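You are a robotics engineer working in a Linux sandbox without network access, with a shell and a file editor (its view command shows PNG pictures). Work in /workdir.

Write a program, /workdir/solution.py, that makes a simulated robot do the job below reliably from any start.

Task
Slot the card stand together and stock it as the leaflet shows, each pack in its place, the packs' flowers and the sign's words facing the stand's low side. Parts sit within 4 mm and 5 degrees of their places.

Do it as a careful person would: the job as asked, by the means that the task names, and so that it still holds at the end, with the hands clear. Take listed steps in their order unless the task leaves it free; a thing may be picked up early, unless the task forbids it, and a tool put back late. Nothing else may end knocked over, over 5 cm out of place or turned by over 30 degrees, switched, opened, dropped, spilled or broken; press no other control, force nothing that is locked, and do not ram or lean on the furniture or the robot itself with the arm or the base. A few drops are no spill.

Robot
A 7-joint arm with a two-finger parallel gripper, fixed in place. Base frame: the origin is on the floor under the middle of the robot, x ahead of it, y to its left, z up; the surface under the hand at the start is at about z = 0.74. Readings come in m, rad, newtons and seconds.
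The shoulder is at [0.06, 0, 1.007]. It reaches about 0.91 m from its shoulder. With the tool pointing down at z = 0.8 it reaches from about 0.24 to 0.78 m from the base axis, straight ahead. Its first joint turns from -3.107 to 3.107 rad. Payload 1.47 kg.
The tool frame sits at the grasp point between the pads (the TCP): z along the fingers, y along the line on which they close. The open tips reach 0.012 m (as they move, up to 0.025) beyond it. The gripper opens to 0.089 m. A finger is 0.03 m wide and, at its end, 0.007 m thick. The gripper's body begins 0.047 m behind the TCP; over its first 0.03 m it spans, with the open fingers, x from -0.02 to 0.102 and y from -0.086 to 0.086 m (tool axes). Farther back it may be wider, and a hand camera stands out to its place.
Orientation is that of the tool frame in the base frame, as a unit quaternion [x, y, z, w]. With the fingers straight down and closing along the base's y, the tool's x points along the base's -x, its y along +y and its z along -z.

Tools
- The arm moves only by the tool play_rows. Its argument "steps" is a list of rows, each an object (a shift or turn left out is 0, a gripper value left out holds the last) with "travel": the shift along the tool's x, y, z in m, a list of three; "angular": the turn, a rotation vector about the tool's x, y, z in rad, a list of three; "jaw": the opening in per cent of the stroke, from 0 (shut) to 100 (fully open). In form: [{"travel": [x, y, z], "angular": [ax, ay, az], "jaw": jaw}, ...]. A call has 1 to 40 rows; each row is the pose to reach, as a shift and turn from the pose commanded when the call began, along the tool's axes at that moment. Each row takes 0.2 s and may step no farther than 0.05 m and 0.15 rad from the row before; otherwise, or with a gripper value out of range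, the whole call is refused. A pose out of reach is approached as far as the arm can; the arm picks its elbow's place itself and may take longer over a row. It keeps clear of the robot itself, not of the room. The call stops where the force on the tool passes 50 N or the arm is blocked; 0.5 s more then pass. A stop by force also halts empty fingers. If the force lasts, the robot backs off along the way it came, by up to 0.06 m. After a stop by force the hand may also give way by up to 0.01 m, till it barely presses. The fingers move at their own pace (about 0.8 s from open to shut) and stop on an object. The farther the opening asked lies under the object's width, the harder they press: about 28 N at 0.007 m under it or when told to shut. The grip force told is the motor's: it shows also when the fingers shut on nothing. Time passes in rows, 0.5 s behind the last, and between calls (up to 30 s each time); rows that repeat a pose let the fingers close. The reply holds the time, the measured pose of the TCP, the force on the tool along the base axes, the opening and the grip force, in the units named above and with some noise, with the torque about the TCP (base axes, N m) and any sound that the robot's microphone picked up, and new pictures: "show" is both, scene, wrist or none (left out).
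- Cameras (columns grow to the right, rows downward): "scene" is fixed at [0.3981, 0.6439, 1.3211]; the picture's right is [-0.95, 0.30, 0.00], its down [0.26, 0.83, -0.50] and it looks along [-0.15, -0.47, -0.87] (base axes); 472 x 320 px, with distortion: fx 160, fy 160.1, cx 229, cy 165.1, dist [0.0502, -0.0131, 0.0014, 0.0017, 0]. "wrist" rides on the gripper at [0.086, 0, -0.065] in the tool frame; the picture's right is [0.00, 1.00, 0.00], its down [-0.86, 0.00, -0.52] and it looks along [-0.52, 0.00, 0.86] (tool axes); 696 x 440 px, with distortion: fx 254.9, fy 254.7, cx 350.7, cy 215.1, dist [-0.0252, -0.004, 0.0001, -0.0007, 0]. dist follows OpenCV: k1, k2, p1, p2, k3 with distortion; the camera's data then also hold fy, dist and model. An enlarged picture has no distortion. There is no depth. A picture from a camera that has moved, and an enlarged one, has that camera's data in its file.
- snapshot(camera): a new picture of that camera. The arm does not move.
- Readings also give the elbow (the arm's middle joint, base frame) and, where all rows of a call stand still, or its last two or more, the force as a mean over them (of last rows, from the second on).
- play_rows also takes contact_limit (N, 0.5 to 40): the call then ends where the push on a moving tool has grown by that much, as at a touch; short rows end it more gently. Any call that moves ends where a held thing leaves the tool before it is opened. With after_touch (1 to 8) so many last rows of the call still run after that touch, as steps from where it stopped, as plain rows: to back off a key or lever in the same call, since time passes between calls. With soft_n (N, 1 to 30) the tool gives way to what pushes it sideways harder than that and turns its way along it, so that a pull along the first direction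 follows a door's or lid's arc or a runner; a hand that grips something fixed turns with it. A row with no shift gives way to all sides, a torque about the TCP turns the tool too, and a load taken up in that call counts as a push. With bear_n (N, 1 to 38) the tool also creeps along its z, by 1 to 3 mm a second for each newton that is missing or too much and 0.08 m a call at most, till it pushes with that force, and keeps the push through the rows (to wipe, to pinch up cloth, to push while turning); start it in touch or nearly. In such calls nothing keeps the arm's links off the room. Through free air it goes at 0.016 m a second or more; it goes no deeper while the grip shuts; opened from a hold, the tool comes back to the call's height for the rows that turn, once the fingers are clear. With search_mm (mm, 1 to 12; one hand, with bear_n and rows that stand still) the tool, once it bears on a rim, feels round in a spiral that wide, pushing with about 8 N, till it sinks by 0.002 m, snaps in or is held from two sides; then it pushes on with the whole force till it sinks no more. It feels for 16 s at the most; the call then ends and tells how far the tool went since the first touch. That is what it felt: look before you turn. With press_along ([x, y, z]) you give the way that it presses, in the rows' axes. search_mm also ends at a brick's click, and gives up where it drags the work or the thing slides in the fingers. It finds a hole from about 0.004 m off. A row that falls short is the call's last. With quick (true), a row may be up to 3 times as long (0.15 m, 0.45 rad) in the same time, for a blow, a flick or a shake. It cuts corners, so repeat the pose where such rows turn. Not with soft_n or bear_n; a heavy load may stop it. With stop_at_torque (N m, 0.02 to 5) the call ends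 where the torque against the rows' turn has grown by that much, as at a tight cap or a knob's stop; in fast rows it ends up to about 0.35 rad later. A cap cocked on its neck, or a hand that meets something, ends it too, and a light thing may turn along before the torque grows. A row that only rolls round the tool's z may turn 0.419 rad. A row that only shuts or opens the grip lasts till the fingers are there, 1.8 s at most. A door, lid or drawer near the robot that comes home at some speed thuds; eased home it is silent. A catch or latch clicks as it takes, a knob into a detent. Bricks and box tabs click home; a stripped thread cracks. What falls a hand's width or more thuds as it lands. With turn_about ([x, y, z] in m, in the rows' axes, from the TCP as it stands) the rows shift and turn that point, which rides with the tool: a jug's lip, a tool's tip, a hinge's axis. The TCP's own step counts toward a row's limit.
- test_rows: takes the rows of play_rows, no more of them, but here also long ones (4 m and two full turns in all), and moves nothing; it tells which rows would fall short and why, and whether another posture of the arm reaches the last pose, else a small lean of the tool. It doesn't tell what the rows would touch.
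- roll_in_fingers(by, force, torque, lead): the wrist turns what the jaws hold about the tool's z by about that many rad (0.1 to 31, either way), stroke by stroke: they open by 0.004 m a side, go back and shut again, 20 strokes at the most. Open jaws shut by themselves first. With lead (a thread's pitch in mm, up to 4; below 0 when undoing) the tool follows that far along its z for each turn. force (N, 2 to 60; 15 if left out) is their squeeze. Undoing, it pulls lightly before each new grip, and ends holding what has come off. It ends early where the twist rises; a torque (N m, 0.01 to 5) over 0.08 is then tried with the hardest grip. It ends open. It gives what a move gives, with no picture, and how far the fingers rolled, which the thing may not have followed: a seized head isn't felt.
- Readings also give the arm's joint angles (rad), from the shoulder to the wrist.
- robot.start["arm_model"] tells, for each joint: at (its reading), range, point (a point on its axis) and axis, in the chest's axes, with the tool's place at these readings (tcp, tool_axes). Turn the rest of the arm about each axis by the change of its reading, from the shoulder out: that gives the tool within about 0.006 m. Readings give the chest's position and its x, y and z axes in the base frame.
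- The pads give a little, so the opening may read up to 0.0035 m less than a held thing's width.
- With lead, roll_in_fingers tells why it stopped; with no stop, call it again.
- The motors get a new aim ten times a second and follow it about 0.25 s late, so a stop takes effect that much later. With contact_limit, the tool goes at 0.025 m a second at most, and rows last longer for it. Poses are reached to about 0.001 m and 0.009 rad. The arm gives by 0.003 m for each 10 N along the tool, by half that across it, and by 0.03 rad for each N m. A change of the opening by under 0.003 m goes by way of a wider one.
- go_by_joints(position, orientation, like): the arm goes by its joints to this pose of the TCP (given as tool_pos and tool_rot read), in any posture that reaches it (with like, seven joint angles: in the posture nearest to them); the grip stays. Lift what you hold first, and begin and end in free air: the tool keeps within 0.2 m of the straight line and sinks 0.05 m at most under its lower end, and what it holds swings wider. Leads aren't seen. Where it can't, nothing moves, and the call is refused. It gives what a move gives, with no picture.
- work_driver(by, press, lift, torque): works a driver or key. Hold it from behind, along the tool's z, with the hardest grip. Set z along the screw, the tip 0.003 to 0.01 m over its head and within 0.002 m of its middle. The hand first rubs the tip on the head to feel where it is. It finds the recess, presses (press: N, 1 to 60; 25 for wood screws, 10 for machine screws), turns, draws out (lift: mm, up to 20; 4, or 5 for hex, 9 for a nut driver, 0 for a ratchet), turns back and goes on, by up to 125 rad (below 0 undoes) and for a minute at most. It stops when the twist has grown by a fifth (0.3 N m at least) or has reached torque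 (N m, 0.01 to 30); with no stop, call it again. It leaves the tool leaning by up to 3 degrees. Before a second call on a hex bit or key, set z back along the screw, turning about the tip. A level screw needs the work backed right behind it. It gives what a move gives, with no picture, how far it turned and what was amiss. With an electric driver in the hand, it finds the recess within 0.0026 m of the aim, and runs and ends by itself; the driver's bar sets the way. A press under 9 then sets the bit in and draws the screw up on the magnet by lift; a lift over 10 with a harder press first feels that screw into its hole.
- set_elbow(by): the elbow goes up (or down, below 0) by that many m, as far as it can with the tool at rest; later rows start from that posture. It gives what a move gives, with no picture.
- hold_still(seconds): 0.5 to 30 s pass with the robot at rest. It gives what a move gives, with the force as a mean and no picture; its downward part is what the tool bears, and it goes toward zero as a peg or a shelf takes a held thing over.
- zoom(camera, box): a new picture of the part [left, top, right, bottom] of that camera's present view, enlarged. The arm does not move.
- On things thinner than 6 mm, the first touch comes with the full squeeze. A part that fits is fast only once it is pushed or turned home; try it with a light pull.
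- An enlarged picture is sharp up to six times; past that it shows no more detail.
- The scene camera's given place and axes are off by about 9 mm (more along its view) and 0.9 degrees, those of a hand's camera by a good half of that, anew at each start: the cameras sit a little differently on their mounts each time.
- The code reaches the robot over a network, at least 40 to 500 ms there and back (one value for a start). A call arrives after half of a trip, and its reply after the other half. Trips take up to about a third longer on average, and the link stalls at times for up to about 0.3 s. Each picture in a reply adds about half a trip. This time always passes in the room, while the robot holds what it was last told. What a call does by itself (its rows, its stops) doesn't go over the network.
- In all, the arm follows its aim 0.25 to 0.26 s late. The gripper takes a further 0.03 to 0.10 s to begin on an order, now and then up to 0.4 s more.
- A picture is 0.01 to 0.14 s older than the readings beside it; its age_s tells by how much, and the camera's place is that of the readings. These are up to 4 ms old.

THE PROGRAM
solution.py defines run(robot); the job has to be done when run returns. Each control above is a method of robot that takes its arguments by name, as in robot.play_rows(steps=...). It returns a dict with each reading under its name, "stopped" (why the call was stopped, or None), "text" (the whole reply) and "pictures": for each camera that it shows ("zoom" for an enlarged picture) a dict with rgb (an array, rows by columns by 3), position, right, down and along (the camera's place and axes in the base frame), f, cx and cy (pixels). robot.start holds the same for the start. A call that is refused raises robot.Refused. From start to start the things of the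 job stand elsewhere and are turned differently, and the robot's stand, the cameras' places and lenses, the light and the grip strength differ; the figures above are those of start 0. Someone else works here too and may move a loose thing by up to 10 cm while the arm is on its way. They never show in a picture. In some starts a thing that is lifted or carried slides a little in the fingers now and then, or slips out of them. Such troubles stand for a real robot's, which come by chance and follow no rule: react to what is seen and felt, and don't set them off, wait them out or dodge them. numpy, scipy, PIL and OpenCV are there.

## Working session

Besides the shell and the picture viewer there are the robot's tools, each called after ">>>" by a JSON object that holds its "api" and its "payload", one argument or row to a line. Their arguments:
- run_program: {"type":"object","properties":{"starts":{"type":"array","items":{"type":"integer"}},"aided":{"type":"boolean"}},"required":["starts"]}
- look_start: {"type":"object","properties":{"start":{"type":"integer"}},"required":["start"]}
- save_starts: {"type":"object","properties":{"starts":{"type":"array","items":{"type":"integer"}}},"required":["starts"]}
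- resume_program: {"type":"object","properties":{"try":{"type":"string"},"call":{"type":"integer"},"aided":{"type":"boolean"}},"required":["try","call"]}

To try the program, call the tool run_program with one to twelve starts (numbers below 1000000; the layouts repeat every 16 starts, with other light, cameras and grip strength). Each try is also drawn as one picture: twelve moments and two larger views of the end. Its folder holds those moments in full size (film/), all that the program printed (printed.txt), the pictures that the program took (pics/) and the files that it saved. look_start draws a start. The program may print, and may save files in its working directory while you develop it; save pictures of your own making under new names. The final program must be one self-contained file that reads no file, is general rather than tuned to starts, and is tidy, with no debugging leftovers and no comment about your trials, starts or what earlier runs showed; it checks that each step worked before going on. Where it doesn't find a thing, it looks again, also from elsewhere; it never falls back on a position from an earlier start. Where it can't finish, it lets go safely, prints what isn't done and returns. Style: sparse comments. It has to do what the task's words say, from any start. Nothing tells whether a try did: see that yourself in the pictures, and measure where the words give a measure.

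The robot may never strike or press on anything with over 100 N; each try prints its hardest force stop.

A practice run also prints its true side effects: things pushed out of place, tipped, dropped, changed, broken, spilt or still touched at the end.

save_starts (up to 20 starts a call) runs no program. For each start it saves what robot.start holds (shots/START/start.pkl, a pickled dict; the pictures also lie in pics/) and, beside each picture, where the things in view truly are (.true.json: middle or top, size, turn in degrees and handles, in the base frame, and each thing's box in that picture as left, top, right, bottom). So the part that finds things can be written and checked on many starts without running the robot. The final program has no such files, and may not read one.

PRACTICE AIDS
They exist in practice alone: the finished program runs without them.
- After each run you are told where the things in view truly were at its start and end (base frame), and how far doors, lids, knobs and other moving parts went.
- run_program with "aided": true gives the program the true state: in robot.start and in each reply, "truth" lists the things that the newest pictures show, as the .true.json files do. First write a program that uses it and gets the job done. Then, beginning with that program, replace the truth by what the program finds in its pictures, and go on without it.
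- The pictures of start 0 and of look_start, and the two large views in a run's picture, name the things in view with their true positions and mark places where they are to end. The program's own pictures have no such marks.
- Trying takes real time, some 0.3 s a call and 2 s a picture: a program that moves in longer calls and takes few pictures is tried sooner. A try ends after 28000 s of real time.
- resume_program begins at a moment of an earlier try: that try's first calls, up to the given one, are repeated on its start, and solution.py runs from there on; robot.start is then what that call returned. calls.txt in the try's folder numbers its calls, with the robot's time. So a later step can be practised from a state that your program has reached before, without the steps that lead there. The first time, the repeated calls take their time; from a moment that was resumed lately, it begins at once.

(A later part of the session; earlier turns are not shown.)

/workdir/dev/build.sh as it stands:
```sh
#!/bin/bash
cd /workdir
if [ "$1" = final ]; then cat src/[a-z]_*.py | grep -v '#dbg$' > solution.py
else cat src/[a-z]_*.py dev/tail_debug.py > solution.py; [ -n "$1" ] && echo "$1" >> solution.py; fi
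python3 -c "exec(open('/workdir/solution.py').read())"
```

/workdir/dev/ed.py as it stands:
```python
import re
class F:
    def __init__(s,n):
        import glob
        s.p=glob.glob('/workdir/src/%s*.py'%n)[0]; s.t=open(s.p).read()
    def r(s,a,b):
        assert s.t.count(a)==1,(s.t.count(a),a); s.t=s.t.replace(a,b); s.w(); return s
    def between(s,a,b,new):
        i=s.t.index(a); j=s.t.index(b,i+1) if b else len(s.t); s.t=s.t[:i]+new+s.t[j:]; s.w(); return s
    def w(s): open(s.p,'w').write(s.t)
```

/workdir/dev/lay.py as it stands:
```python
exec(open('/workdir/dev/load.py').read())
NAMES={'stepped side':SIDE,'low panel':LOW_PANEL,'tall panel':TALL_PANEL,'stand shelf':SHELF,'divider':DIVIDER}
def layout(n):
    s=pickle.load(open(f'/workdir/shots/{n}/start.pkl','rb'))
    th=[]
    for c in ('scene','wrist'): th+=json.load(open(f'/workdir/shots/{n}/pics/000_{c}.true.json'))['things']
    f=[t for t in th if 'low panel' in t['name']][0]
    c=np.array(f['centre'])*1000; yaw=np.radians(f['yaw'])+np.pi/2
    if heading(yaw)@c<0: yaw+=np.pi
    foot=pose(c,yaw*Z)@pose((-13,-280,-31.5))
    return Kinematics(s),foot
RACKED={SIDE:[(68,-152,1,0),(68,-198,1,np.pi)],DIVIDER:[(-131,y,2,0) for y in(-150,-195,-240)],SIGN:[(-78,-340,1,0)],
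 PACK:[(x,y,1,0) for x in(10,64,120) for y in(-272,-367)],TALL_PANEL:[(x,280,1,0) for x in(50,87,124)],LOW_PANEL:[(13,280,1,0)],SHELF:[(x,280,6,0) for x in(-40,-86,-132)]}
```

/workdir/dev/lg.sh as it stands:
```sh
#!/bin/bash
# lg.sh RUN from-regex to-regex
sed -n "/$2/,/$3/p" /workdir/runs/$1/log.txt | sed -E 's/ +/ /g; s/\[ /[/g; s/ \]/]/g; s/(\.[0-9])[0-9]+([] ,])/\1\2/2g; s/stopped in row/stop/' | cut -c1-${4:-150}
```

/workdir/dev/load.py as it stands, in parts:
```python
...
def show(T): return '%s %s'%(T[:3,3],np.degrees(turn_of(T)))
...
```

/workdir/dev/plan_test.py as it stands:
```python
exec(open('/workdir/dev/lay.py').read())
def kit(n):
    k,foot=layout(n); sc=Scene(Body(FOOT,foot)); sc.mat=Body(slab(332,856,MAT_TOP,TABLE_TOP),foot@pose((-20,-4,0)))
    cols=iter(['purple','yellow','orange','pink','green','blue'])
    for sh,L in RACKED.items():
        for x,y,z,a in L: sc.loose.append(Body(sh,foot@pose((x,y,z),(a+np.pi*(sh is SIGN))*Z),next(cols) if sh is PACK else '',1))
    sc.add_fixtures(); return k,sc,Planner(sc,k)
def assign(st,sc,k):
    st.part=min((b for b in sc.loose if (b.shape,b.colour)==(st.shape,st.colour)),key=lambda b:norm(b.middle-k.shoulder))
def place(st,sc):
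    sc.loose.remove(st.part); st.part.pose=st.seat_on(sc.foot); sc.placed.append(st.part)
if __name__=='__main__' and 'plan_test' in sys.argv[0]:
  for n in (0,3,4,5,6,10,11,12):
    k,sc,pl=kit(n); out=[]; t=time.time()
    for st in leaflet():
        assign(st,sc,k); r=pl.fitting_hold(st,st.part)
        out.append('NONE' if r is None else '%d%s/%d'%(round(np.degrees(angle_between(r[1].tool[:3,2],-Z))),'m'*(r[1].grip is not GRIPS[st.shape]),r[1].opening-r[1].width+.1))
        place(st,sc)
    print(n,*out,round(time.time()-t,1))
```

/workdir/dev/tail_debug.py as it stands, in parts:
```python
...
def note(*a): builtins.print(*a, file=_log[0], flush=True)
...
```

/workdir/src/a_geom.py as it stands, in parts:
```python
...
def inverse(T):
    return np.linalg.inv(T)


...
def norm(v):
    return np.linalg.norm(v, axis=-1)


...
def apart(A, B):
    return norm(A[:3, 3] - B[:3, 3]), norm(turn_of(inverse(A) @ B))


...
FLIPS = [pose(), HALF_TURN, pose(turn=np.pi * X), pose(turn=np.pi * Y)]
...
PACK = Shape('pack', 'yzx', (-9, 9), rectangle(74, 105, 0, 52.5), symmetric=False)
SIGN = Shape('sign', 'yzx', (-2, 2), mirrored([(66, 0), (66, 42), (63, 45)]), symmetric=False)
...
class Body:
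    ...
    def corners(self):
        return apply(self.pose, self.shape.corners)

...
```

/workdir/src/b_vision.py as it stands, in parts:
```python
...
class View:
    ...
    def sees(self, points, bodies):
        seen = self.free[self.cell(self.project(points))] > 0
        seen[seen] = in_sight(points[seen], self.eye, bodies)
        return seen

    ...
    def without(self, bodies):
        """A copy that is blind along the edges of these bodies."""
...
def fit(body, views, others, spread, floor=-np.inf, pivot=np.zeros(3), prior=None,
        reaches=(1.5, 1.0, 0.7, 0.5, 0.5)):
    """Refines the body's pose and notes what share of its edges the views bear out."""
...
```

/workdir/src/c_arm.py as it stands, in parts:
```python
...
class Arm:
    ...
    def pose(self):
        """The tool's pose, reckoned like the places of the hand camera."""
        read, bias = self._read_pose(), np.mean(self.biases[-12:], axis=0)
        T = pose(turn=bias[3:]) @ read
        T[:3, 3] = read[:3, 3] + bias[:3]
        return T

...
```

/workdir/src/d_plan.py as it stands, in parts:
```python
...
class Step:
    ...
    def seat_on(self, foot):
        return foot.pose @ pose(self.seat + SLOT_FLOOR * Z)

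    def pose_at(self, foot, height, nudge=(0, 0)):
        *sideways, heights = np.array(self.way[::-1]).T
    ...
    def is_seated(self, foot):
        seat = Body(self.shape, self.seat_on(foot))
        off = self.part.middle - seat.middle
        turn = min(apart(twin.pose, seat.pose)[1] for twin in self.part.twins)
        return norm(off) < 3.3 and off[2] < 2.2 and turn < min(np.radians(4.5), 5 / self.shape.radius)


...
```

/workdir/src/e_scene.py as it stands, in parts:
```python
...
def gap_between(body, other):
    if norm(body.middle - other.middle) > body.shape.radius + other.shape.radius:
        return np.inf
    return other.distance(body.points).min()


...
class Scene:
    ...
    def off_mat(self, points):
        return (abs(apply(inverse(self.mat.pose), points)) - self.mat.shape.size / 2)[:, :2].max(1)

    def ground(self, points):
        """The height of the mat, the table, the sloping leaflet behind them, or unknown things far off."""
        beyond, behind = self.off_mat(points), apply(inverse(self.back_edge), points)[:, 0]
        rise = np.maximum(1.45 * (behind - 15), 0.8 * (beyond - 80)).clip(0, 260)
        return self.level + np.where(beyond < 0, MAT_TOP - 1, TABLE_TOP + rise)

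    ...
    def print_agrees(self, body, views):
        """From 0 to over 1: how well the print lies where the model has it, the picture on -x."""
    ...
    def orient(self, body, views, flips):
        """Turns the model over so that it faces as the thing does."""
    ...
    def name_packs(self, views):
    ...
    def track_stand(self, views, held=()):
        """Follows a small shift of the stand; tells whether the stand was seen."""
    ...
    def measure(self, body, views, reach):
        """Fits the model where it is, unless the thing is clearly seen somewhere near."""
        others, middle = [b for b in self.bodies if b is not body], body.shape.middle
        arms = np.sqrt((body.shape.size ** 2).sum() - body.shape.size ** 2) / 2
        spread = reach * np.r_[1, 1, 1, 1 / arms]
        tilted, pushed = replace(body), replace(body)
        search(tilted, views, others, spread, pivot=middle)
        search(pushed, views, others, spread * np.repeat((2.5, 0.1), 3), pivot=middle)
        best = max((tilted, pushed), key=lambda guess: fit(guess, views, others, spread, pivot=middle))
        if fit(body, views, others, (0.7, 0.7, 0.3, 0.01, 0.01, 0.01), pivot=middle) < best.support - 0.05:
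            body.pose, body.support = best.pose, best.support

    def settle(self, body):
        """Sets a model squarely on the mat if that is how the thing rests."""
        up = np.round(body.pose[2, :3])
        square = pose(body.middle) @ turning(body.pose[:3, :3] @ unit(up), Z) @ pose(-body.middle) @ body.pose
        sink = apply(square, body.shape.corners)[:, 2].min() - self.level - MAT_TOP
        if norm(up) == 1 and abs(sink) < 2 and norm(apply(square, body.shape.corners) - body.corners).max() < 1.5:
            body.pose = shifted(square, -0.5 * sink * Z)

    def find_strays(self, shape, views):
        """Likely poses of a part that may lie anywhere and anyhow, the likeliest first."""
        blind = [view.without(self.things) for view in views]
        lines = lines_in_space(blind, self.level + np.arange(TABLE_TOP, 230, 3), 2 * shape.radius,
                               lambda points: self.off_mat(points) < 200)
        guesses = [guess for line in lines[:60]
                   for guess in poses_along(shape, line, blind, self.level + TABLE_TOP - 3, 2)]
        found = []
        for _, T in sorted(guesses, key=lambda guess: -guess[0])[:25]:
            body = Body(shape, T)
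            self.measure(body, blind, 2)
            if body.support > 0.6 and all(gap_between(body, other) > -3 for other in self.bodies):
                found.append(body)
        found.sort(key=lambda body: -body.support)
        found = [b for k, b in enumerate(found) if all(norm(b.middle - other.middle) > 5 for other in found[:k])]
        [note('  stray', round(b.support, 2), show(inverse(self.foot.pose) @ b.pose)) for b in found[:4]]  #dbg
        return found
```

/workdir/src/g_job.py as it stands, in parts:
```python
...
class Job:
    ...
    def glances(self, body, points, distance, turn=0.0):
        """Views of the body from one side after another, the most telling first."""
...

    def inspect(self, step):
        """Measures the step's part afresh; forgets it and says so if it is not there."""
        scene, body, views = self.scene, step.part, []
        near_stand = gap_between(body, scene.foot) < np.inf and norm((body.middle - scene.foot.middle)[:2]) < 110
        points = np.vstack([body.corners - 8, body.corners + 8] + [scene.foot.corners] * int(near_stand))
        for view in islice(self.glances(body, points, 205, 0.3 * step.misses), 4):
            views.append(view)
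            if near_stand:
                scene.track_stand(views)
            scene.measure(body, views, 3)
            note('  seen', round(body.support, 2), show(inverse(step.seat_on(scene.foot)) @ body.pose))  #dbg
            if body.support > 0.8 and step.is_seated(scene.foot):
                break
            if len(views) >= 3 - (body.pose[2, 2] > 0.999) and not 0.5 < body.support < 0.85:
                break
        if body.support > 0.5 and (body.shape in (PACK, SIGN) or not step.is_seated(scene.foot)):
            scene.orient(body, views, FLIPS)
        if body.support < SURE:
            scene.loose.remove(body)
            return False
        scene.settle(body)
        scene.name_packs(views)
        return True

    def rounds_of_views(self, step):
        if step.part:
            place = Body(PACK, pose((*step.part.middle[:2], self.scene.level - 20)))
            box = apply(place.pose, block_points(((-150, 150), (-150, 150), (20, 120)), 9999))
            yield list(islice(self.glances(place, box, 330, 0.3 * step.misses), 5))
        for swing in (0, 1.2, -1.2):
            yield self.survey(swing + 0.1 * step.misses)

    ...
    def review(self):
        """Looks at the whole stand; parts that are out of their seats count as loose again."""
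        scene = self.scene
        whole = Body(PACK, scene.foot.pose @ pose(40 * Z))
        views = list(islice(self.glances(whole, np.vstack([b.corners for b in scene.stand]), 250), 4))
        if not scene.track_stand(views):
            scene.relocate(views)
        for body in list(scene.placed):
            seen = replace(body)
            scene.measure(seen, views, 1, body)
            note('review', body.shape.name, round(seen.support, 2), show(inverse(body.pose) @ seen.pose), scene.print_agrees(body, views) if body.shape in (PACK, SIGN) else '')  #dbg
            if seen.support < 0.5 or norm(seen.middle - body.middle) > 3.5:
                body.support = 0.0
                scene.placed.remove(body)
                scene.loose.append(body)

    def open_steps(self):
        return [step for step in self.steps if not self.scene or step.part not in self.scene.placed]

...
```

```bash
cd /workdir && cat > /tmp/e2.py <<'EOF'
exec(open('/workdir/dev/ed.py').read())
e=F('e')
e.r("""        if fit(body, views, others, (0.7, 0.7, 0.3, 0.01, 0.01, 0.01), pivot=middle) < best.support - 0.05:
""","""        fit(body, views, others, (0.7, 0.7, 0.4, 0.01, 0.01, 0.01), pivot=middle)
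        if best.support > body.support + 0.15 / len(views):
""")
e.r("""            if body.support > 0.6 and all(gap_between(body, other) > -3 for other in self.bodies):
""","""            solid = self.things if abs(body.pose[2, :3]).max() > 0.995 else self.bodies
            if (body.support > 0.6 and all(gap_between(body, other) > -3 for other in solid)
                    and (body.corners[:, 2] > self.ground(body.corners) - 5).all()):
""")
e.r("lambda points: self.off_mat(points) < 200)","lambda points: self.ground(points) < self.level + 100)")
g=F('g')
g.between("    def inspect(","    def rounds_of_views",'''    def inspect(self, step):
        """Measures the step's part afresh; forgets it and says so if it is not there."""
        scene, body, expected, views = self.scene, step.part, step.part.pose, []
        near_stand = norm((body.middle - scene.foot.middle)[:2]) < 110
        points = np.vstack([body.corners - 12, body.corners + 12] + [scene.foot.corners] * int(near_stand))
        for view in islice(self.glances(body, points, 205, 0.3 * step.misses), 4):
            views.append(view)
            if near_stand:
                scene.track_stand(views)
            body.pose, others = expected, [other for other in scene.things if other is not body]
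            scene.measure(body, [v.without(others) for v in views], 3)
            note('  seen', round(body.support, 2), show(inverse(step.seat_on(scene.foot)) @ body.pose))  #dbg
            if body.support > 0.8 and step.is_seated(scene.foot):
                break
            if len(views) >= 3 - (body.pose[2, 2] > 0.999) and not 0.45 < body.support < 0.85:
                break
        if body.support < (0.55 if step.is_seated(scene.foot) else 0.7):
            scene.loose.remove(body)
            body.pose = expected
            return False
        if body.shape in (PACK, SIGN) or not step.is_seated(scene.foot):
            scene.orient(body, views, FLIPS)
        scene.settle(body)
        scene.name_packs(views)
        return True

''')
g.between("        for body in list(scene.placed):\n            seen = replace(body)","    def open_steps",'''        for body in list(scene.placed):
            seat = replace(body)
            if sum(view.sees(body.points, scene.bodies).mean() for view in views) > 0.4:
                scene.measure(body, views, 1.5)
                note('review', body.shape.name, round(body.support, 2), show(inverse(seat.pose) @ body.pose), scene.print_agrees(body, views) if body.shape in (PACK, SIGN) else '')  #dbg
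                if body.support < 0.5 or norm(body.middle - seat.middle) > 3.5:
                    body.support = 0.0
                    scene.placed.remove(body)
                    scene.loose.append(body)

''')
EOF
python3 /tmp/e2.py && dev/lg.sh 015_start0 "^sign" "zzzz" | tail -42
```

```text
 held 0.93 [-0.2 0. 0.] [-0. -0.0 -0.1]
 foot 0.91 [0.3 0.2 -0.0] [0. 0. -0.0]
 down [-0.46 0.1 10.2] [-0.1 -3.3 -0.0] [0.4, -0.6, -0.7] None
 foot 0.94 [0.1 0.7 -0.0] [-0. -0. 0.2]
 seen 0.94 [3.0 -1.4 -1.2] [-3.6 -2.3 -1.6]
 foot 0.95 [-0.0 -0.4 0.2] [-0.0 0.0 -0.0]
 seen 0.86 [3.0 -1.2 -1.8] [-3.7 -2.0 -1.6]
 foot 0.92 [-0.1 0.1 0.2] [-0.0 0.0 -0.0]
 seen 0.81 [3.8 -1.3 -2.2] [-3.6 -2.8 -1.5]
 foot 0.95 [-0.0 0.4 0.2] [-0.0 0. 0.0]
 seen 0.8 [3.75 -1.7 -2.7] [-3.7 -2.4 -1.6]
orient sign [1.116, 0.9, 0.9, 0.9]
hues []
!! sign: the hand cannot get hold of it call 513 pic 199
 foot 0.92 [-0.0 0.1 -0.0] [0. 0. 0.0]
 foot 0.96 [-0.0 0.0 -0.0] [-0.0 -0. 0.0]
 seen 0.97 [2.2 2.0 -4.] [0.3 -1.0 0.0]
 foot 0.96 [-0.0 -0.0 -0.0] [-0. -0. -0.0]
 seen 0.92 [-0.7 0.0 -0.5] [-1.3 1.7 -0.5]
orient sign [1.173, 1.0, 0.9, 0.9]
hues []
 foot 0.95 [-0.0 -0.0 0.4] [0.0 0.0 -0.0]
review side 0.89 [0.2 0.1 -0.3] [-0.1 0.1 -0.1] 
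review side 0.89 [-0.2 -0.1 -0.6] [0.3 0.2 0.3] 
review shelf 0.88 [0.1 -0.6 0.0] [0.0 1.6 -0.0] 
review shelf 0.84 [0.1 -0.0 0.2] [-0.2 -0.7 -0.0] 
review shelf 0.82 [0.1 -0.3 0.2] [0.0 0.0 -0.0] 
review tall panel 0.95 [0. -0.2 -0.7] [0.2 0.1 -0.0] 
review tall panel 0.95 [0.1 0.1 -0.7] [0.1 0.1 -0.0] 
review tall panel 0.95 [0.1 0.2 -0.8] [0.1 0.2 0.0] 
review low panel 0.96 [-0.1 -0.3 -0.7] [0.0 0.1 -0.1] 
review divider 0.79 [-0.3 0.7 -0.0] [1.1 0.9 -0.1] 
review divider 0.74 [-0.3 0.2 -0.5] [0.5 0.4 -1.0] 
review divider 0.69 [0.1 0.0 -0.] [0.3 0.5 1.2] 
review pack 0.94 [-0.3 -0.5 -0.8] [0.2 0.4 -0.3] 1.0
review pack 0.94 [-0.2 -0.4 -0.9] [0.1 0.5 -0.0] 1.0
review pack 0.94 [0.6 -0.1 -1.0] [0.1 0.3 0.5] 1.0
review pack 0.9 [-0.23 -0.4 -1.2] [-0.0 0.7 0.0] 1.0
review pack 0.91 [0.7 -1.3 -1.2] [0.0 -0.1 -0.0] 1.0
review pack 0.91 [1.5 -0.2 -1.5] [0.4 0.1 0.1] 1.0
review sign 0.91 [0.3 -0.1 0.4] [0.1 -0.2 0.0] 0.45
!! The stand is built and stocked. call 538 pic 206
```

```bash
cd /workdir && cat > /tmp/e3.py <<'EOF'
exec(open('/workdir/dev/ed.py').read())
d=F('d')
d.between("        off = self.part.middle - seat.middle","\n\nSLOT_FLOOR",'''        twin = min(self.part.twins, key=lambda body: apart(body.pose, seat.pose)[1])
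        off, turn = twin.middle - seat.middle, apart(twin.pose, seat.pose)[1]
        return (norm(off) < 3.3 and off[2] < 2.2 and turn < np.radians(4.5)
                and norm(twin.corners - seat.corners).max() < 5.5)
''')
g=F('g')
g.between("        for body in list(scene.placed):\n            seat = replace(body)","    def open_steps",'''        for step in self.steps:
            body = step.part
            if sum(view.sees(body.points, scene.bodies).mean() for view in views) > 0.4:
                scene.measure(body, views, 1.5)
                note('review', body.shape.name, round(body.support, 2), show(inverse(step.seat_on(scene.foot)) @ body.pose), scene.print_agrees(body, views) if body.shape in (PACK, SIGN) else '')  #dbg
                if body.support < 0.5 or not step.is_seated(scene.foot):
                    body.support = 0.0
                    scene.placed.remove(body)
                    scene.loose.append(body)

''')
EOF
python3 /tmp/e3.py && python3 dev/plan_test.py && dev/build.sh
```

```text
0 0/14 0/14 15/14 15/14 15/14 25/14 25/14 25/14 0/14 8/14 8/14 8/14 0/14 0/14 0/14 15/14 0/14 0/14 40/14 0.5
3 0/14 0/14 15/14 15/14 15/14 25/14 25/14 25/14 0/14 8/14 8/14 8/14 0/14 0/14 0/14 15/14 0/14 0/14 40/14 0.5
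4 0/14 0/14 15/14 15/14 15/14 25/14 25/14 25/14 0/14 8/14 8/14 8/14 15/14 0/14 0/14 30/14 0/14 0/14 40m/14 0.9
5 0/14 0/14 15/14 15/14 15/14 25/14 25/14 25/14 0/14 8/14 8/14 8/14 0/14 0/14 0/14 15/14 0/14 0/14 40m/14 0.7
6 0/14 0/14 15/14 15/14 15/14 25/14 25/14 40/14 0/14 8/14 8/14 8/14 15/14 30/14 0/14 40/14 0/14 0/14 40/14 1.4
10 0/14 0/14 15/14 15/14 15/14 25/14 25/14 25/14 0/14 8/14 8/14 8/14 0/14 0/14 0/14 0/14 0/14 0/14 40m/14 0.6
11 0/14 0/14 15/14 15/14 15/14 25/14 25/14 25/14 0/14 8/14 8/14 8/14 0/14 0/14 0/14 0/14 0/14 0/14 40/14 0.4
12 0/14 0/14 15/14 15/14 15/14 25/14 25/14 25/14 0/14 8/14 8/14 8/14 15/14 15/14 15/14 30/14 0/14 0/14 40m/14 1.1
```

>>> {"api": "run_program", "payload": {
  "starts": [3,10,6,4,1,2,5,7,8,9,11,12],
  "aided": true
}}

```text
start 3: the program ran to its end; ended at 1534 s after 740 calls; force stops 0; side effects: none; picture: runs/019_start3/film.png
truly, at the start (base frame, m): stepped side middle [0.535, 0.349, 0.819], turned 45.0 degrees; stepped side middle [0.568, 0.316, 0.819], turned -135.0 degrees; low panel middle [0.191, 0.615, 0.782], turned -45.0 degrees; tall panel middle [0.217, 0.641, 0.797], turned -45.0 degrees; tall panel middle [0.243, 0.668, 0.797], turned -45.0 degrees; tall panel middle [0.269, 0.694, 0.797], turned -45.0 degrees; stand shelf middle [0.153, 0.578, 0.761], turned -44.0 degrees; divider middle [0.393, 0.209, 0.782], turned 45.0 degrees; stand shelf middle [0.121, 0.545, 0.761], turned -47.0 degrees; divider middle [0.425, 0.177, 0.782], turned 45.0 degrees; stand shelf middle [0.088, 0.513, 0.761], turned -44.0 degrees; divider middle [0.457, 0.146, 0.782], turned 45.0 degrees; pink card pack middle [0.685, 0.194, 0.804], turned -45.0 degrees; green card pack middle [0.657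, 0.301, 0.804], turned -45.0 degrees; yellow card pack middle [0.646, 0.156, 0.804], turned -45.0 degrees; blue card pack middle [0.724, 0.233, 0.804], turned -45.0 degrees
truly, at the end (base frame, m): stepped side middle [0.319, 0.468, 0.82], turned 45.0 degrees; stepped side middle [0.438, 0.349, 0.82], turned 45.0 degrees; low panel middle [0.352, 0.381, 0.801], turned -45.0 degrees; tall panel middle [0.37, 0.399, 0.816], turned -45.0 degrees; tall panel middle [0.388, 0.417, 0.846], turned -45.0 degrees; tall panel middle [0.406, 0.436, 0.876], turned -45.0 degrees; stand shelf middle [0.397, 0.427, 0.859], turned -45.0 degrees; stand shelf middle [0.379, 0.408, 0.829], turned -45.0 degrees; stand shelf middle [0.361, 0.39, 0.799], turned -45.0 degrees; pink card pack middle [0.333, 0.418, 0.856], turned -45.0 degrees; green card pack middle [0.39, 0.361, 0.856], turned -45.0 degrees; yellow card pack middle [0.35, 0.437, 0.886], turned -45.0 degrees; blue card pack middle [0.408, 0.378, 0.886], turned -45.0 degrees; purple card pack middle [0.368, 0.455, 0.916], turned -45.0 degrees; orange card pack middle [0.426, 0.397, 0.916], turned -45.0 degrees; stand sign middle [0.26, 0.683, 0.771], turned -47.0 degrees
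low panel: it has slid in the fingers
sign: it has slid in the fingers
sign: the fingers did not close on it as planned
sign: the fingers did not close on it as planned
sign: the fingers did not close on it as planned
sign: the fingers did not close on it as planned
sign: it was not found
Stopped: the sign could not be put in its place.
Not done: sign.
real 2722 cpu 174

start 10: the program ran to its end; ended at 749 s after 335 calls; force stops 0; side effects: none; picture: runs/019_start10/film.png
truly, at the start (base frame, m): stepped side middle [0.525, -0.232, 0.819], turned 0.0 degrees; stepped side middle [0.525, -0.278, 0.819], turned 180.0 degrees; low panel middle [0.47, 0.2, 0.782], turned -90.0 degrees; tall panel middle [0.507, 0.2, 0.797], turned -90.0 degrees; tall panel middle [0.544, 0.2, 0.797], turned -90.0 degrees; tall panel middle [0.581, 0.2, 0.797], turned -90.0 degrees; stand shelf middle [0.417, 0.2, 0.761], turned -89.0 degrees; divider middle [0.326, -0.23, 0.782], turned 0.0 degrees; stand shelf middle [0.371, 0.2, 0.761], turned -92.0 degrees; divider middle [0.326, -0.275, 0.782], turned 0.0 degrees; stand shelf middle [0.325, 0.2, 0.761], turned -89.0 degrees; divider middle [0.326, -0.32, 0.782], turned 0.0 degrees; pink card pack middle [0.522, -0.447, 0.804], turned -90.0 degrees; green card pack middle [0.577, -0.352, 0.804], turned -90.0 degrees; yellow card pack middle [0.467, -0.447, 0.804], turned -90.0 degrees; blue card pack middle [0.577, -0.447, 0.804], turned -90.0 degrees
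truly, at the end (base frame, m): stepped side middle [0.458, 0.005, 0.82], turned 0.0 degrees; stepped side middle [0.459, -0.163, 0.82], turned 0.0 degrees; low panel middle [0.47, 0.2, 0.782], turned -90.0 degrees; tall panel middle [0.507, 0.2, 0.797], turned -90.0 degrees; tall panel middle [0.544, 0.2, 0.797], turned -90.0 degrees; tall panel middle [0.581, 0.2, 0.797], turned -90.0 degrees; stand shelf middle [0.445, 0.155, 0.758], turned -90.0 degrees; divider middle [0.326, -0.23, 0.782], turned 0.0 degrees; stand shelf middle [0.459, -0.079, 0.829], turned -90.0 degrees; divider middle [0.326, -0.275, 0.782], turned 0.0 degrees; stand shelf middle [0.433, -0.079, 0.799], turned -90.0 degrees; divider middle [0.326, -0.32, 0.782], turned 0.0 degrees; pink card pack middle [0.522, -0.447, 0.804], turned -90.0 degrees; green card pack middle [0.577, -0.352, 0.804], turned -90.0 degrees; yellow card pack middle [0.467, -0.447, 0.804], turned -90.0 degrees; blue card pack middle [0.577, -0.447, 0.804], turned -90.0 degrees
left side: it has slid in the fingers
right side: it has slid in the fingers
back shelf: it slipped out of the fingers
back shelf: the arm did not get there (None)
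back shelf: the hand cannot get hold of it
back shelf: the arm did not get there (None)
back shelf: the arm did not get there (None)
back shelf: the arm did not get there (None)
back shelf: the hand cannot get hold of it
back shelf: the hand cannot get hold of it
Stopped: the back shelf could not be put in its place.
Not done: back shelf, front tall panel, middle tall panel, back tall panel, low panel, front divider, middle divider, back divider, pink pack, green pack, yellow pack, blue pack, purple pack, orange pack, sign.
real 1599 cpu 165

start 6: the simulator could not run this start; take another

start 4: the program ran to its end; ended at 1857 s after 969 calls; force stops 0; side effects: none; picture: runs/019_start4/film.png
truly, at the start (base frame, m): stepped side middle [0.606, 0.207, 0.819], turned 45.0 degrees; stepped side middle [0.639, 0.175, 0.819], turned -135.0 degrees; low panel middle [0.262, 0.474, 0.782], turned -45.0 degrees; tall panel middle [0.288, 0.5, 0.797], turned -45.0 degrees; tall panel middle [0.314, 0.526, 0.797], turned -45.0 degrees; tall panel middle [0.34, 0.552, 0.797], turned -45.0 degrees; stand shelf middle [0.224, 0.436, 0.761], turned -44.0 degrees; divider middle [0.464, 0.068, 0.782], turned 45.0 degrees; stand shelf middle [0.192, 0.404, 0.761], turned -47.0 degrees; divider middle [0.496, 0.036, 0.782], turned 45.0 degrees; stand shelf middle [0.159, 0.371, 0.761], turned -44.0 degrees; divider middle [0.528, 0.004, 0.782], turned 45.0 degrees; pink card pack middle [0.756, 0.053, 0.804], turned -45.0 degrees; green card pack middle [0.728, 0.159, 0.804], turned -45.0 degrees; yellow card pack middle [0.717, 0.014, 0.804], turned -45.0 degrees; blue card pack middle [0.795, 0.092, 0.804], turned -45.0 degrees
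truly, at the end (base frame, m): stepped side middle [0.377, 0.335, 0.82], turned 47.0 degrees; stepped side middle [0.5, 0.22, 0.82], turned 47.0 degrees; low panel middle [0.412, 0.249, 0.801], turned -43.0 degrees; tall panel middle [0.43, 0.268, 0.816], turned -43.0 degrees; tall panel middle [0.448, 0.287, 0.846], turned -43.0 degrees; tall panel middle [0.466, 0.306, 0.876], turned -43.0 degrees; stand shelf middle [0.457, 0.297, 0.859], turned -43.0 degrees; stand shelf middle [0.439, 0.277, 0.829], turned -43.0 degrees; stand shelf middle [0.421, 0.258, 0.799], turned -43.0 degrees; pink card pack middle [0.39, 0.286, 0.856], turned -43.0 degrees; green card pack middle [0.451, 0.23, 0.856], turned -43.0 degrees; yellow card pack middle [0.409, 0.305, 0.886], turned -43.0 degrees; blue card pack middle [0.468, 0.249, 0.886], turned -43.0 degrees; purple card pack middle [0.425, 0.325, 0.916], turned -42.0 degrees; orange card pack middle [0.487, 0.267, 0.916], turned -43.0 degrees; stand sign middle [0.636, -0.029, 0.775], turned -45.0 degrees
left side: it has slid in the fingers
right side: it does not go in
front shelf: it has slid in the fingers
pink pack: it has slid in the fingers
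green pack: it has slid in the fingers
orange pack: it is not where it was
sign: it slipped out of the fingers
sign: it was not found
sign: it was not found
sign: it was not found
Stopped: the sign could not be put in its place.
Not done: sign.
real 3013 cpu 264

start 1: the program ran to its end; ended at 1324 s after 605 calls; force stops 0; side effects: none; picture: runs/019_start1/film.png
truly, at the start (base frame, m): stepped side middle [0.571, 0.313, 0.819], turned 45.0 degrees; stepped side middle [0.603, 0.281, 0.819], turned -135.0 degrees; low panel middle [0.226, 0.58, 0.782], turned -45.0 degrees; tall panel middle [0.252, 0.606, 0.797], turned -45.0 degrees; tall panel middle [0.279, 0.632, 0.797], turned -45.0 degrees; tall panel middle [0.305, 0.658, 0.797], turned -45.0 degrees; stand shelf middle [0.189, 0.542, 0.761], turned -44.0 degrees; divider middle [0.429, 0.174, 0.782], turned 45.0 degrees; stand shelf middle [0.156, 0.51, 0.761], turned -47.0 degrees; divider middle [0.46, 0.142, 0.782], turned 45.0 degrees; stand shelf middle [0.124, 0.477, 0.761], turned -44.0 degrees; divider middle [0.492, 0.11, 0.782], turned 45.0 degrees; pink card pack middle [0.721, 0.159, 0.804], turned -45.0 degrees; green card pack middle [0.692, 0.265, 0.804], turned -45.0 degrees; yellow card pack middle [0.682, 0.12, 0.804], turned -45.0 degrees; blue card pack middle [0.759, 0.198, 0.804], turned -45.0 degrees
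truly, at the end (base frame, m): stepped side middle [0.356, 0.433, 0.82], turned 45.0 degrees; stepped side middle [0.475, 0.314, 0.82], turned 45.0 degrees; low panel middle [0.388, 0.346, 0.801], turned -45.0 degrees; tall panel middle [0.406, 0.364, 0.816], turned -45.0 degrees; tall panel middle [0.424, 0.383, 0.846], turned -45.0 degrees; tall panel middle [0.442, 0.402, 0.876], turned -45.0 degrees; stand shelf middle [0.434, 0.392, 0.859], turned -45.0 degrees; divider middle [0.397, 0.356, 0.824], turned 45.0 degrees; stand shelf middle [0.415, 0.374, 0.829], turned -45.0 degrees; divider middle [0.416, 0.374, 0.854], turned 45.0 degrees; stand shelf middle [0.397, 0.355, 0.799], turned -45.0 degrees; divider middle [0.479, 0.28, 0.778], turned 45.0 degrees; pink card pack middle [0.721, 0.159, 0.804], turned -45.0 degrees; green card pack middle [0.692, 0.265, 0.804], turned -45.0 degrees; yellow card pack middle [0.682, 0.12, 0.804], turned -45.0 degrees; blue card pack middle [0.759, 0.198, 0.804], turned -45.0 degrees
right side: it has slid in the fingers
right side: it has slid in the fingers
back divider: it slipped out of the fingers
back divider: it was not found
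back divider: it was not found
back divider: it was not found
Stopped: the back divider could not be put in its place.
Not done: back divider, pink pack, green pack, yellow pack, blue pack, purple pack, orange pack, sign.
real 2325 cpu 193

start 2: the program ran to its end; ended at 1273 s after 592 calls; force stops 0; side effects: none; picture: runs/019_start2/film.png
truly, at the start (base frame, m): stepped side middle [0.571, 0.313, 0.819], turned 45.0 degrees; stepped side middle [0.603, 0.281, 0.819], turned -135.0 degrees; low panel middle [0.226, 0.58, 0.782], turned -45.0 degrees; tall panel middle [0.252, 0.606, 0.797], turned -45.0 degrees; tall panel middle [0.279, 0.632, 0.797], turned -45.0 degrees; tall panel middle [0.305, 0.658, 0.797], turned -45.0 degrees; stand shelf middle [0.189, 0.542, 0.761], turned -44.0 degrees; divider middle [0.429, 0.174, 0.782], turned 45.0 degrees; stand shelf middle [0.156, 0.51, 0.761], turned -47.0 degrees; divider middle [0.46, 0.142, 0.782], turned 45.0 degrees; stand shelf middle [0.124, 0.477, 0.761], turned -44.0 degrees; divider middle [0.492, 0.11, 0.782], turned 45.0 degrees; pink card pack middle [0.721, 0.159, 0.804], turned -45.0 degrees; green card pack middle [0.692, 0.265, 0.804], turned -45.0 degrees; yellow card pack middle [0.682, 0.12, 0.804], turned -45.0 degrees; blue card pack middle [0.759, 0.198, 0.804], turned -45.0 degrees
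truly, at the end (base frame, m): stepped side middle [0.356, 0.434, 0.82], turned 45.0 degrees; stepped side middle [0.475, 0.315, 0.82], turned 45.0 degrees; low panel middle [0.388, 0.347, 0.801], turned -45.0 degrees; tall panel middle [0.406, 0.366, 0.816], turned -45.0 degrees; tall panel middle [0.425, 0.384, 0.846], turned -45.0 degrees; tall panel middle [0.443, 0.402, 0.876], turned -45.0 degrees; stand shelf middle [0.434, 0.393, 0.859], turned -45.0 degrees; stand shelf middle [0.416, 0.374, 0.829], turned -45.0 degrees; divider middle [0.416, 0.375, 0.854], turned 45.0 degrees; stand shelf middle [0.398, 0.356, 0.799], turned -45.0 degrees; pink card pack middle [0.369, 0.386, 0.856], turned -45.0 degrees; green card pack middle [0.427, 0.328, 0.856], turned -45.0 degrees; yellow card pack middle [0.386, 0.403, 0.886], turned -45.0 degrees; blue card pack middle [0.445, 0.346, 0.886], turned -45.0 degrees; purple card pack middle [0.406, 0.422, 0.916], turned -45.0 degrees; orange card pack middle [0.463, 0.363, 0.916], turned -45.0 degrees
right side: it has slid in the fingers
middle tall panel: it has slid in the fingers
blue pack: it has slid in the fingers
blue pack: it slipped out of the fingers
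The stand is built and stocked.
real 2396 cpu 141

start 5: the program ran to its end; ended at 1107 s after 517 calls; force stops 0; side effects: none; picture: runs/019_start5/film.png
truly, at the start (base frame, m): stepped side middle [0.571, 0.243, 0.819], turned 45.0 degrees; stepped side middle [0.603, 0.21, 0.819], turned -135.0 degrees; low panel middle [0.226, 0.509, 0.782], turned -45.0 degrees; tall panel middle [0.252, 0.535, 0.797], turned -45.0 degrees; tall panel middle [0.279, 0.561, 0.797], turned -45.0 degrees; tall panel middle [0.305, 0.588, 0.797], turned -45.0 degrees; stand shelf middle [0.189, 0.472, 0.761], turned -44.0 degrees; divider middle [0.429, 0.103, 0.782], turned 45.0 degrees; stand shelf middle [0.156, 0.439, 0.761], turned -47.0 degrees; divider middle [0.46, 0.071, 0.782], turned 45.0 degrees; stand shelf middle [0.124, 0.407, 0.761], turned -44.0 degrees; divider middle [0.492, 0.04, 0.782], turned 45.0 degrees; pink card pack middle [0.721, 0.088, 0.804], turned -45.0 degrees; green card pack middle [0.692, 0.194, 0.804], turned -45.0 degrees; yellow card pack middle [0.682, 0.049, 0.804], turned -45.0 degrees; blue card pack middle [0.759, 0.127, 0.804], turned -45.0 degrees
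truly, at the end (base frame, m): stepped side middle [0.356, 0.363, 0.82], turned 45.0 degrees; stepped side middle [0.474, 0.243, 0.82], turned 45.0 degrees; low panel middle [0.387, 0.275, 0.801], turned -45.0 degrees; tall panel middle [0.406, 0.294, 0.816], turned -45.0 degrees; tall panel middle [0.424, 0.312, 0.846], turned -45.0 degrees; tall panel middle [0.443, 0.33, 0.876], turned -45.0 degrees; divider middle [0.435, 0.321, 0.884], turned 45.0 degrees; pink card pack middle [0.368, 0.313, 0.856], turned -46.0 degrees; green card pack middle [0.426, 0.256, 0.856], turned -45.0 degrees; yellow card pack middle [0.388, 0.333, 0.886], turned -45.0 degrees; blue card pack middle [0.445, 0.274, 0.886], turned -45.0 degrees; purple card pack middle [0.405, 0.351, 0.916], turned -46.0 degrees; orange card pack middle [0.464, 0.291, 0.916], turned -45.0 degrees; card stand work board middle [0.412, 0.298, 0.755], turned -45.0 degrees; stand foot middle [0.409, 0.297, 0.758], turned -45.0 degrees; card stand leaflet middle [0.615, 0.567, 0.873], turned -35.0 degrees
front divider: it has slid in the fingers
sign: the hand cannot get hold of it
The stand is built and stocked.
real 2214 cpu 98

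start 7: the program ran to its end; ended at 1395 s after 676 calls; force stops 0; side effects: none; picture: runs/019_start7/film.png
truly, at the start (base frame, m): stepped side middle [0.571, 0.243, 0.819], turned 45.0 degrees; stepped side middle [0.603, 0.21, 0.819], turned -135.0 degrees; low panel middle [0.226, 0.509, 0.782], turned -45.0 degrees; tall panel middle [0.252, 0.535, 0.797], turned -45.0 degrees; tall panel middle [0.279, 0.561, 0.797], turned -45.0 degrees; tall panel middle [0.305, 0.588, 0.797], turned -45.0 degrees; stand shelf middle [0.189, 0.472, 0.761], turned -44.0 degrees; divider middle [0.429, 0.103, 0.782], turned 45.0 degrees; stand shelf middle [0.156, 0.439, 0.761], turned -47.0 degrees; divider middle [0.46, 0.071, 0.782], turned 45.0 degrees; stand shelf middle [0.124, 0.407, 0.761], turned -44.0 degrees; divider middle [0.492, 0.04, 0.782], turned 45.0 degrees; pink card pack middle [0.721, 0.088, 0.804], turned -45.0 degrees; green card pack middle [0.692, 0.194, 0.804], turned -45.0 degrees; yellow card pack middle [0.682, 0.049, 0.804], turned -45.0 degrees; blue card pack middle [0.759, 0.127, 0.804], turned -45.0 degrees
truly, at the end (base frame, m): stepped side middle [0.356, 0.361, 0.82], turned 45.0 degrees; stepped side middle [0.473, 0.242, 0.82], turned 45.0 degrees; low panel middle [0.387, 0.274, 0.801], turned -45.0 degrees; tall panel middle [0.405, 0.293, 0.816], turned -45.0 degrees; tall panel middle [0.424, 0.311, 0.846], turned -45.0 degrees; tall panel middle [0.442, 0.329, 0.876], turned -45.0 degrees; divider middle [0.434, 0.319, 0.884], turned 44.0 degrees; pink card pack middle [0.368, 0.312, 0.856], turned -46.0 degrees; green card pack middle [0.426, 0.252, 0.856], turned -45.0 degrees; yellow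 card pack middle [0.387, 0.329, 0.886], turned -45.0 degrees; blue card pack middle [0.445, 0.271, 0.886], turned -46.0 degrees; purple card pack middle [0.405, 0.349, 0.916], turned -45.0 degrees; orange card pack middle [0.462, 0.291, 0.916], turned -46.0 degrees; stand sign middle [0.365, 0.253, 0.776], turned -45.0 degrees; card stand work board middle [0.412, 0.298, 0.755], turned -45.0 degrees; card stand leaflet middle [0.632, 0.499, 0.873], turned -51.0 degrees
low panel: the fingers did not close on it as planned
green pack: it has slid in the fingers
blue pack: it is not where it was
purple pack: it has slid in the fingers
purple pack: it has slid in the fingers
purple pack: it has slid in the fingers
purple pack: it has slid in the fingers
orange pack: it has slid in the fingers
The stand is built and stocked.
real 2529 cpu 110

start 8: the simulator could not run this start; take another

start 9: the simulator could not run this start; take another

start 11: the program ran to its end; ended at 653 s after 316 calls; force stops 0; side effects: none; picture: runs/019_start11/film.png
truly, at the start (base frame, m): stepped side middle [0.525, -0.182, 0.819], turned 0.0 degrees; stepped side middle [0.525, -0.228, 0.819], turned -180.0 degrees; low panel middle [0.47, 0.25, 0.782], turned -90.0 degrees; tall panel middle [0.507, 0.25, 0.797], turned -90.0 degrees; tall panel middle [0.544, 0.25, 0.797], turned -90.0 degrees; tall panel middle [0.581, 0.25, 0.797], turned -90.0 degrees; stand shelf middle [0.417, 0.25, 0.761], turned -89.0 degrees; divider middle [0.326, -0.18, 0.782], turned 0.0 degrees; stand shelf middle [0.371, 0.25, 0.761], turned -92.0 degrees; divider middle [0.326, -0.225, 0.782], turned 0.0 degrees; stand shelf middle [0.325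, 0.25, 0.761], turned -89.0 degrees; divider middle [0.326, -0.27, 0.782], turned 0.0 degrees; pink card pack middle [0.522, -0.397, 0.804], turned -90.0 degrees; green card pack middle [0.577, -0.302, 0.804], turned -90.0 degrees; yellow card pack middle [0.467, -0.397, 0.804], turned -90.0 degrees; blue card pack middle [0.577, -0.397, 0.804], turned -90.0 degrees
truly, at the end (base frame, m): stepped side middle [0.456, 0.054, 0.82], turned 0.0 degrees; stepped side middle [0.457, -0.114, 0.82], turned 0.0 degrees; low panel middle [0.47, 0.25, 0.782], turned -90.0 degrees; tall panel middle [0.507, 0.25, 0.797], turned -90.0 degrees; tall panel middle [0.544, 0.25, 0.797], turned -90.0 degrees; tall panel middle [0.581, 0.25, 0.797], turned -90.0 degrees; stand shelf middle [0.482, -0.03, 0.859], turned -90.0 degrees; divider middle [0.326, -0.18, 0.782], turned 0.0 degrees; stand shelf middle [0.456, -0.03, 0.829], turned -90.0 degrees; divider middle [0.326, -0.225, 0.782], turned 0.0 degrees; stand shelf middle [0.431, -0.03, 0.799], turned -90.0 degrees; divider middle [0.326, -0.27, 0.782], turned 0.0 degrees; pink card pack middle [0.522, -0.397, 0.804], turned -90.0 degrees; green card pack middle [0.577, -0.302, 0.804], turned -90.0 degrees; yellow card pack middle [0.467, -0.397, 0.804], turned -90.0 degrees; blue card pack middle [0.577, -0.397, 0.804], turned -90.0 degrees
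back shelf: it has slid in the fingers
back shelf: the fingers did not close on it as planned
back shelf: the stand is not where it was
back shelf: the stand is not where it was
back shelf: it has slid in the fingers
back shelf: it has slid in the fingers
back shelf: the fingers did not close on it as planned
back shelf: it has slid in the fingers
Stopped: the back shelf could not be put in its place.
Not done: back shelf, front tall panel, middle tall panel, back tall panel, low panel, front divider, middle divider, back divider, pink pack, green pack, yellow pack, blue pack, purple pack, orange pack, sign.
real 1533 cpu 92

start 12: the program ran to its end; ended at 2103 s after 860 calls; force stops 0; side effects: none; picture: runs/019_start12/film.png
truly, at the start (base frame, m): stepped side middle [0.641, 0.172, 0.819], turned 45.0 degrees; stepped side middle [0.674, 0.139, 0.819], turned -135.0 degrees; low panel middle [0.297, 0.438, 0.782], turned -45.0 degrees; tall panel middle [0.323, 0.465, 0.797], turned -45.0 degrees; tall panel middle [0.349, 0.491, 0.797], turned -45.0 degrees; tall panel middle [0.375, 0.517, 0.797], turned -45.0 degrees; stand shelf middle [0.26, 0.401, 0.761], turned -44.0 degrees; divider middle [0.499, 0.033, 0.782], turned 45.0 degrees; stand shelf middle [0.227, 0.368, 0.761], turned -47.0 degrees; divider middle [0.531, 0.001, 0.782], turned 45.0 degrees; stand shelf middle [0.194, 0.336, 0.761], turned -44.0 degrees; divider middle [0.563, -0.031, 0.782], turned 45.0 degrees; pink card pack middle [0.791, 0.018, 0.804], turned -45.0 degrees; green card pack middle [0.763, 0.124, 0.804], turned -45.0 degrees; yellow card pack middle [0.752, -0.021, 0.804], turned -45.0 degrees; blue card pack middle [0.83, 0.057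, 0.804], turned -45.0 degrees
truly, at the end (base frame, m): stepped side middle [0.427, 0.291, 0.82], turned 45.0 degrees; stepped side middle [0.546, 0.172, 0.82], turned 45.0 degrees; low panel middle [0.459, 0.204, 0.801], turned -45.0 degrees; tall panel middle [0.477, 0.222, 0.816], turned -45.0 degrees; tall panel middle [0.495, 0.241, 0.846], turned -45.0 degrees; tall panel middle [0.514, 0.259, 0.876], turned -45.0 degrees; stand shelf middle [0.504, 0.25, 0.859], turned -45.0 degrees; stand shelf middle [0.486, 0.232, 0.829], turned -45.0 degrees; stand shelf middle [0.468, 0.213, 0.799], turned -45.0 degrees; divider middle [0.504, 0.25, 0.884], turned 45.0 degrees; pink card pack middle [0.44, 0.242, 0.856], turned -45.0 degrees; green card pack middle [0.497, 0.184, 0.856], turned -45.0 degrees; yellow card pack middle [0.457, 0.261, 0.886], turned -45.0 degrees; blue card pack middle [0.515, 0.203, 0.886], turned -45.0 degrees; purple card pack middle [0.475, 0.279, 0.916], turned -45.0 degrees; orange card pack middle [0.532, 0.22, 0.916], turned -45.0 degrees
low panel: it has slid in the fingers
low panel: it has slid in the fingers
low panel: it has slid in the fingers
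low panel: it has slid in the fingers
sign: it has slid in the fingers
sign: the fingers did not close on it as planned
sign: the fingers did not close on it as planned
sign: it was not found
sign: it was not found
Stopped: the sign could not be put in its place.
Not done: sign.
real 3295 cpu 233
```

```bash
cd /workdir; dev/lg.sh 019_start11 "^back shelf" "zzzz" 130 | grep -v hues | head -75
```

```text
back shelf 273.6 call 143
 hold True 20.6 34.6 [-0. -6.6 29.62] [-119.2 -119.2 -15.7] lean 15
 look 0.96 [-0.0 -0.1 -0.0] [0.0 -0.0 -0.1]
 gap 21.1 20.6 [-0.4, 0.4, 0.7] [-1.43 -0.3 0.4] [0.1 -0.0 -0.3]
 group 0.94
!! back shelf: it has slid in the fingers call 154 pic 59
 foot 0.93 [0.1 0.2 -0.0] [0. -0. 0.1]
 spot [109.3 -3.23 -1.5] [0. 0. 0.0]
 in hand 0.94 [-0.3 -0.1 0.0] [-0.0 -0.5 -0.1]
 set [-0.12 -0.8 -0.4] [0.0 0.0 0.0] [0.0, 0.3, 0.7]
 seen 0.96 [83.7 -3.9 -106.2] [0.1 -0.4 0.0]
 seen 0.92 [83.5 -3.7 -105.7] [0.1 -0.3 0.]
orient shelf [0.927, 0.9, 0.9, 0.9]
 hold True 20.6 34.6 [-0. -6.6 28.12] [-119.2 -119.2 -15.7] lean 15
 gap 21.0 20.6 [0.1, -0.5, 0.6] [-0.61 1.7 -0.0] [-0.0 0.2 0.2]
 group 0.56
!! back shelf: the fingers did not close on it as planned call 176 pic 64
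 foot 0.89 [-1.0 -0.5 0.] [0. -0. -0.0]
 seen 0.97 [86.7 -3.3 -106.9] [-0.0 -0.5 -0.3]
 seen 0.97 [86.5 -3.2 -106.2] [0.0 -0.7 -0.3]
orient shelf [0.972, 0.9, 0.9, 0.9]
 hold True 20.6 28.6 [-0. -6.6 28.12] [-119.2 -119.2 -15.7] lean 15
 gap 20.7 20.6 [0.4, 0.2, 0.5] [-1.08 0.5 -0.3] [0.0 0.0 -0.1]
 group 0.73
 held 0.95 [-0.3 -0.3 -0.3] [-0.0 -0.1 -0.1]
 foot 0.95 [1.0 0.5 -0.1] [0. -0. 0.0]
 down 38.1 38 [-0.5, -0.7, 0.0] None
 held 0.93 [0.0 -0.1 -0.2] [-0.0 -0.0 0.0]
 foot 0.74 [-0.1 -0.0 -0.1] [0. -0. 0.0]
!! back shelf: the stand is not where it was call 197 pic 73
 foot 0.93 [-0.1 0.0 -0.1] [0.0 -0. 0.0]
 spot [109.5 -3.36 -1.5] [0. 0. 0.0]
 in hand 0.94 [-0.0 0.0 -0.1] [-0.0 0.0 -0.0]
 set [-0.66 -1.9 -0.6] [-0.1 0.0 -0.1] [1.0, 0.8, 0.2]
 seen 0.96 [83.5 -4.2 -106.0] [-0.1 -0.4 -0.1]
 seen 0.92 [83.5 -4.4 -106.0] [0.1 -0.5 0.]
orient shelf [0.928, 0.9, 0.9, 0.9]
 hold True 20.6 34.6 [-0. -6.6 29.62] [-119.2 -119.2 -15.7] lean 15
 gap 20.8 20.6 [0.8, 0.2, 0.2] [-1.34 -0.4 1.0] [-0.0 -0.4 0.0]
 group 0.71
 held 0.88 [-0.4 -0.1 0.0] [-0.1 -0.1 -0.1]
 foot 0.95 [0.0 -0.0 -0.0] [0. -0. -0.0]
 down 38.7 38 [-0.3, 0.0, -0.3] None
 held 0.85 [-0.0 -0.0 -0.0] [0.0 -0.0 -0.0]
 foot 0.75 [-0.1 -0.0 -0.0] [0. -0. 0.0]
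!! back shelf: the stand is not where it was call 225 pic 83
 foot 0.93 [-0.0 -0.2 -0.0] [0. -0. 0.0]
 spot [109.42 -3.1 -1.5] [0. 0. -0.0]
 in hand 0.94 [0.1 -0.8 -0.5] [0. 0.1 0.0]
 set [2.08 -0.4 -0.2] [0.2 -0.0 -0.1] [0.5, -0.4, 0.1]
 seen 0.96 [86.5 -3.0 -106.8] [-0.6 -1.2 -0.5]
 seen 0.94 [85.9 -3.1 -105.5] [0.0 -1.4 -0.1]
orient shelf [0.931, 0.9, 0.9, 0.9]
 hold True 20.6 28.6 [-0. -6.6 28.12] [-119.2 -119.2 -15.7] lean 15
 gap 20.9 20.6 [-0.4, 0.6, -0.2] [-0.07 0.3 -0.1] [0.0 -0.2 0.0]
 group 0.65
!! back shelf: it has slid in the fingers call 249 pic 90
 foot 0.94 [-0.0 0.2 -0.1] [0.0 -0.0 -0.0]
 spot [109.44 -3.3 -1.5] [0. 0. 0.0]
 in hand 0.94 [-0.3 -0.5 -0.1] [-0.2 -0.3 -0.1]
 set [-1.47 -2.4 -0.1] [-0.1 0.1 -0.0] [-0.1, 0.1, 0.0]
 seen 0.97 [81.5 -5.3 -106.8] [0.4 0.2 -0.]
 seen 0.97 [82.3 -5.2 -105.2] [0.1 -0.4 0.1]
orient shelf [0.982, 0.9, 0.9, 0.9]
 hold True 20.6 34.6 [-0. -6.6 28.12] [-119.2 -119.2 -15.7] lean 15
 gap 20.8 20.6 [-0.1, -0.1, 0.2] [1.39 0.1 0.1] [0.3 -0.0 -0.1]
 group 0.61
 TRUE SLIP stand shelf [-0.19 -0.1 -2.9] 1
!! back shelf: it has slid in the fingers call 273 pic 97
 foot 0.94 [-0.1 -0.0 -0.1] [0.0 -0. -0.0]
 spot [109.55 -3.1 -1.5] [0. 0. 0.0]
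 TRUE SLIP stand shelf [0.46 -0.9 -3.5] 1
 in hand 0.93 [-0.3 -0.5 -3.5] [-0.7 0.0 -0.1]
 set [0.7 -0.24 -0.1] [0.0 0.2 -0.0] [0.1, -0.1, 0.6]
 seen 0.97 [84.8 -3.2 -105.9] [-0.0 -0.5 0.0]
```

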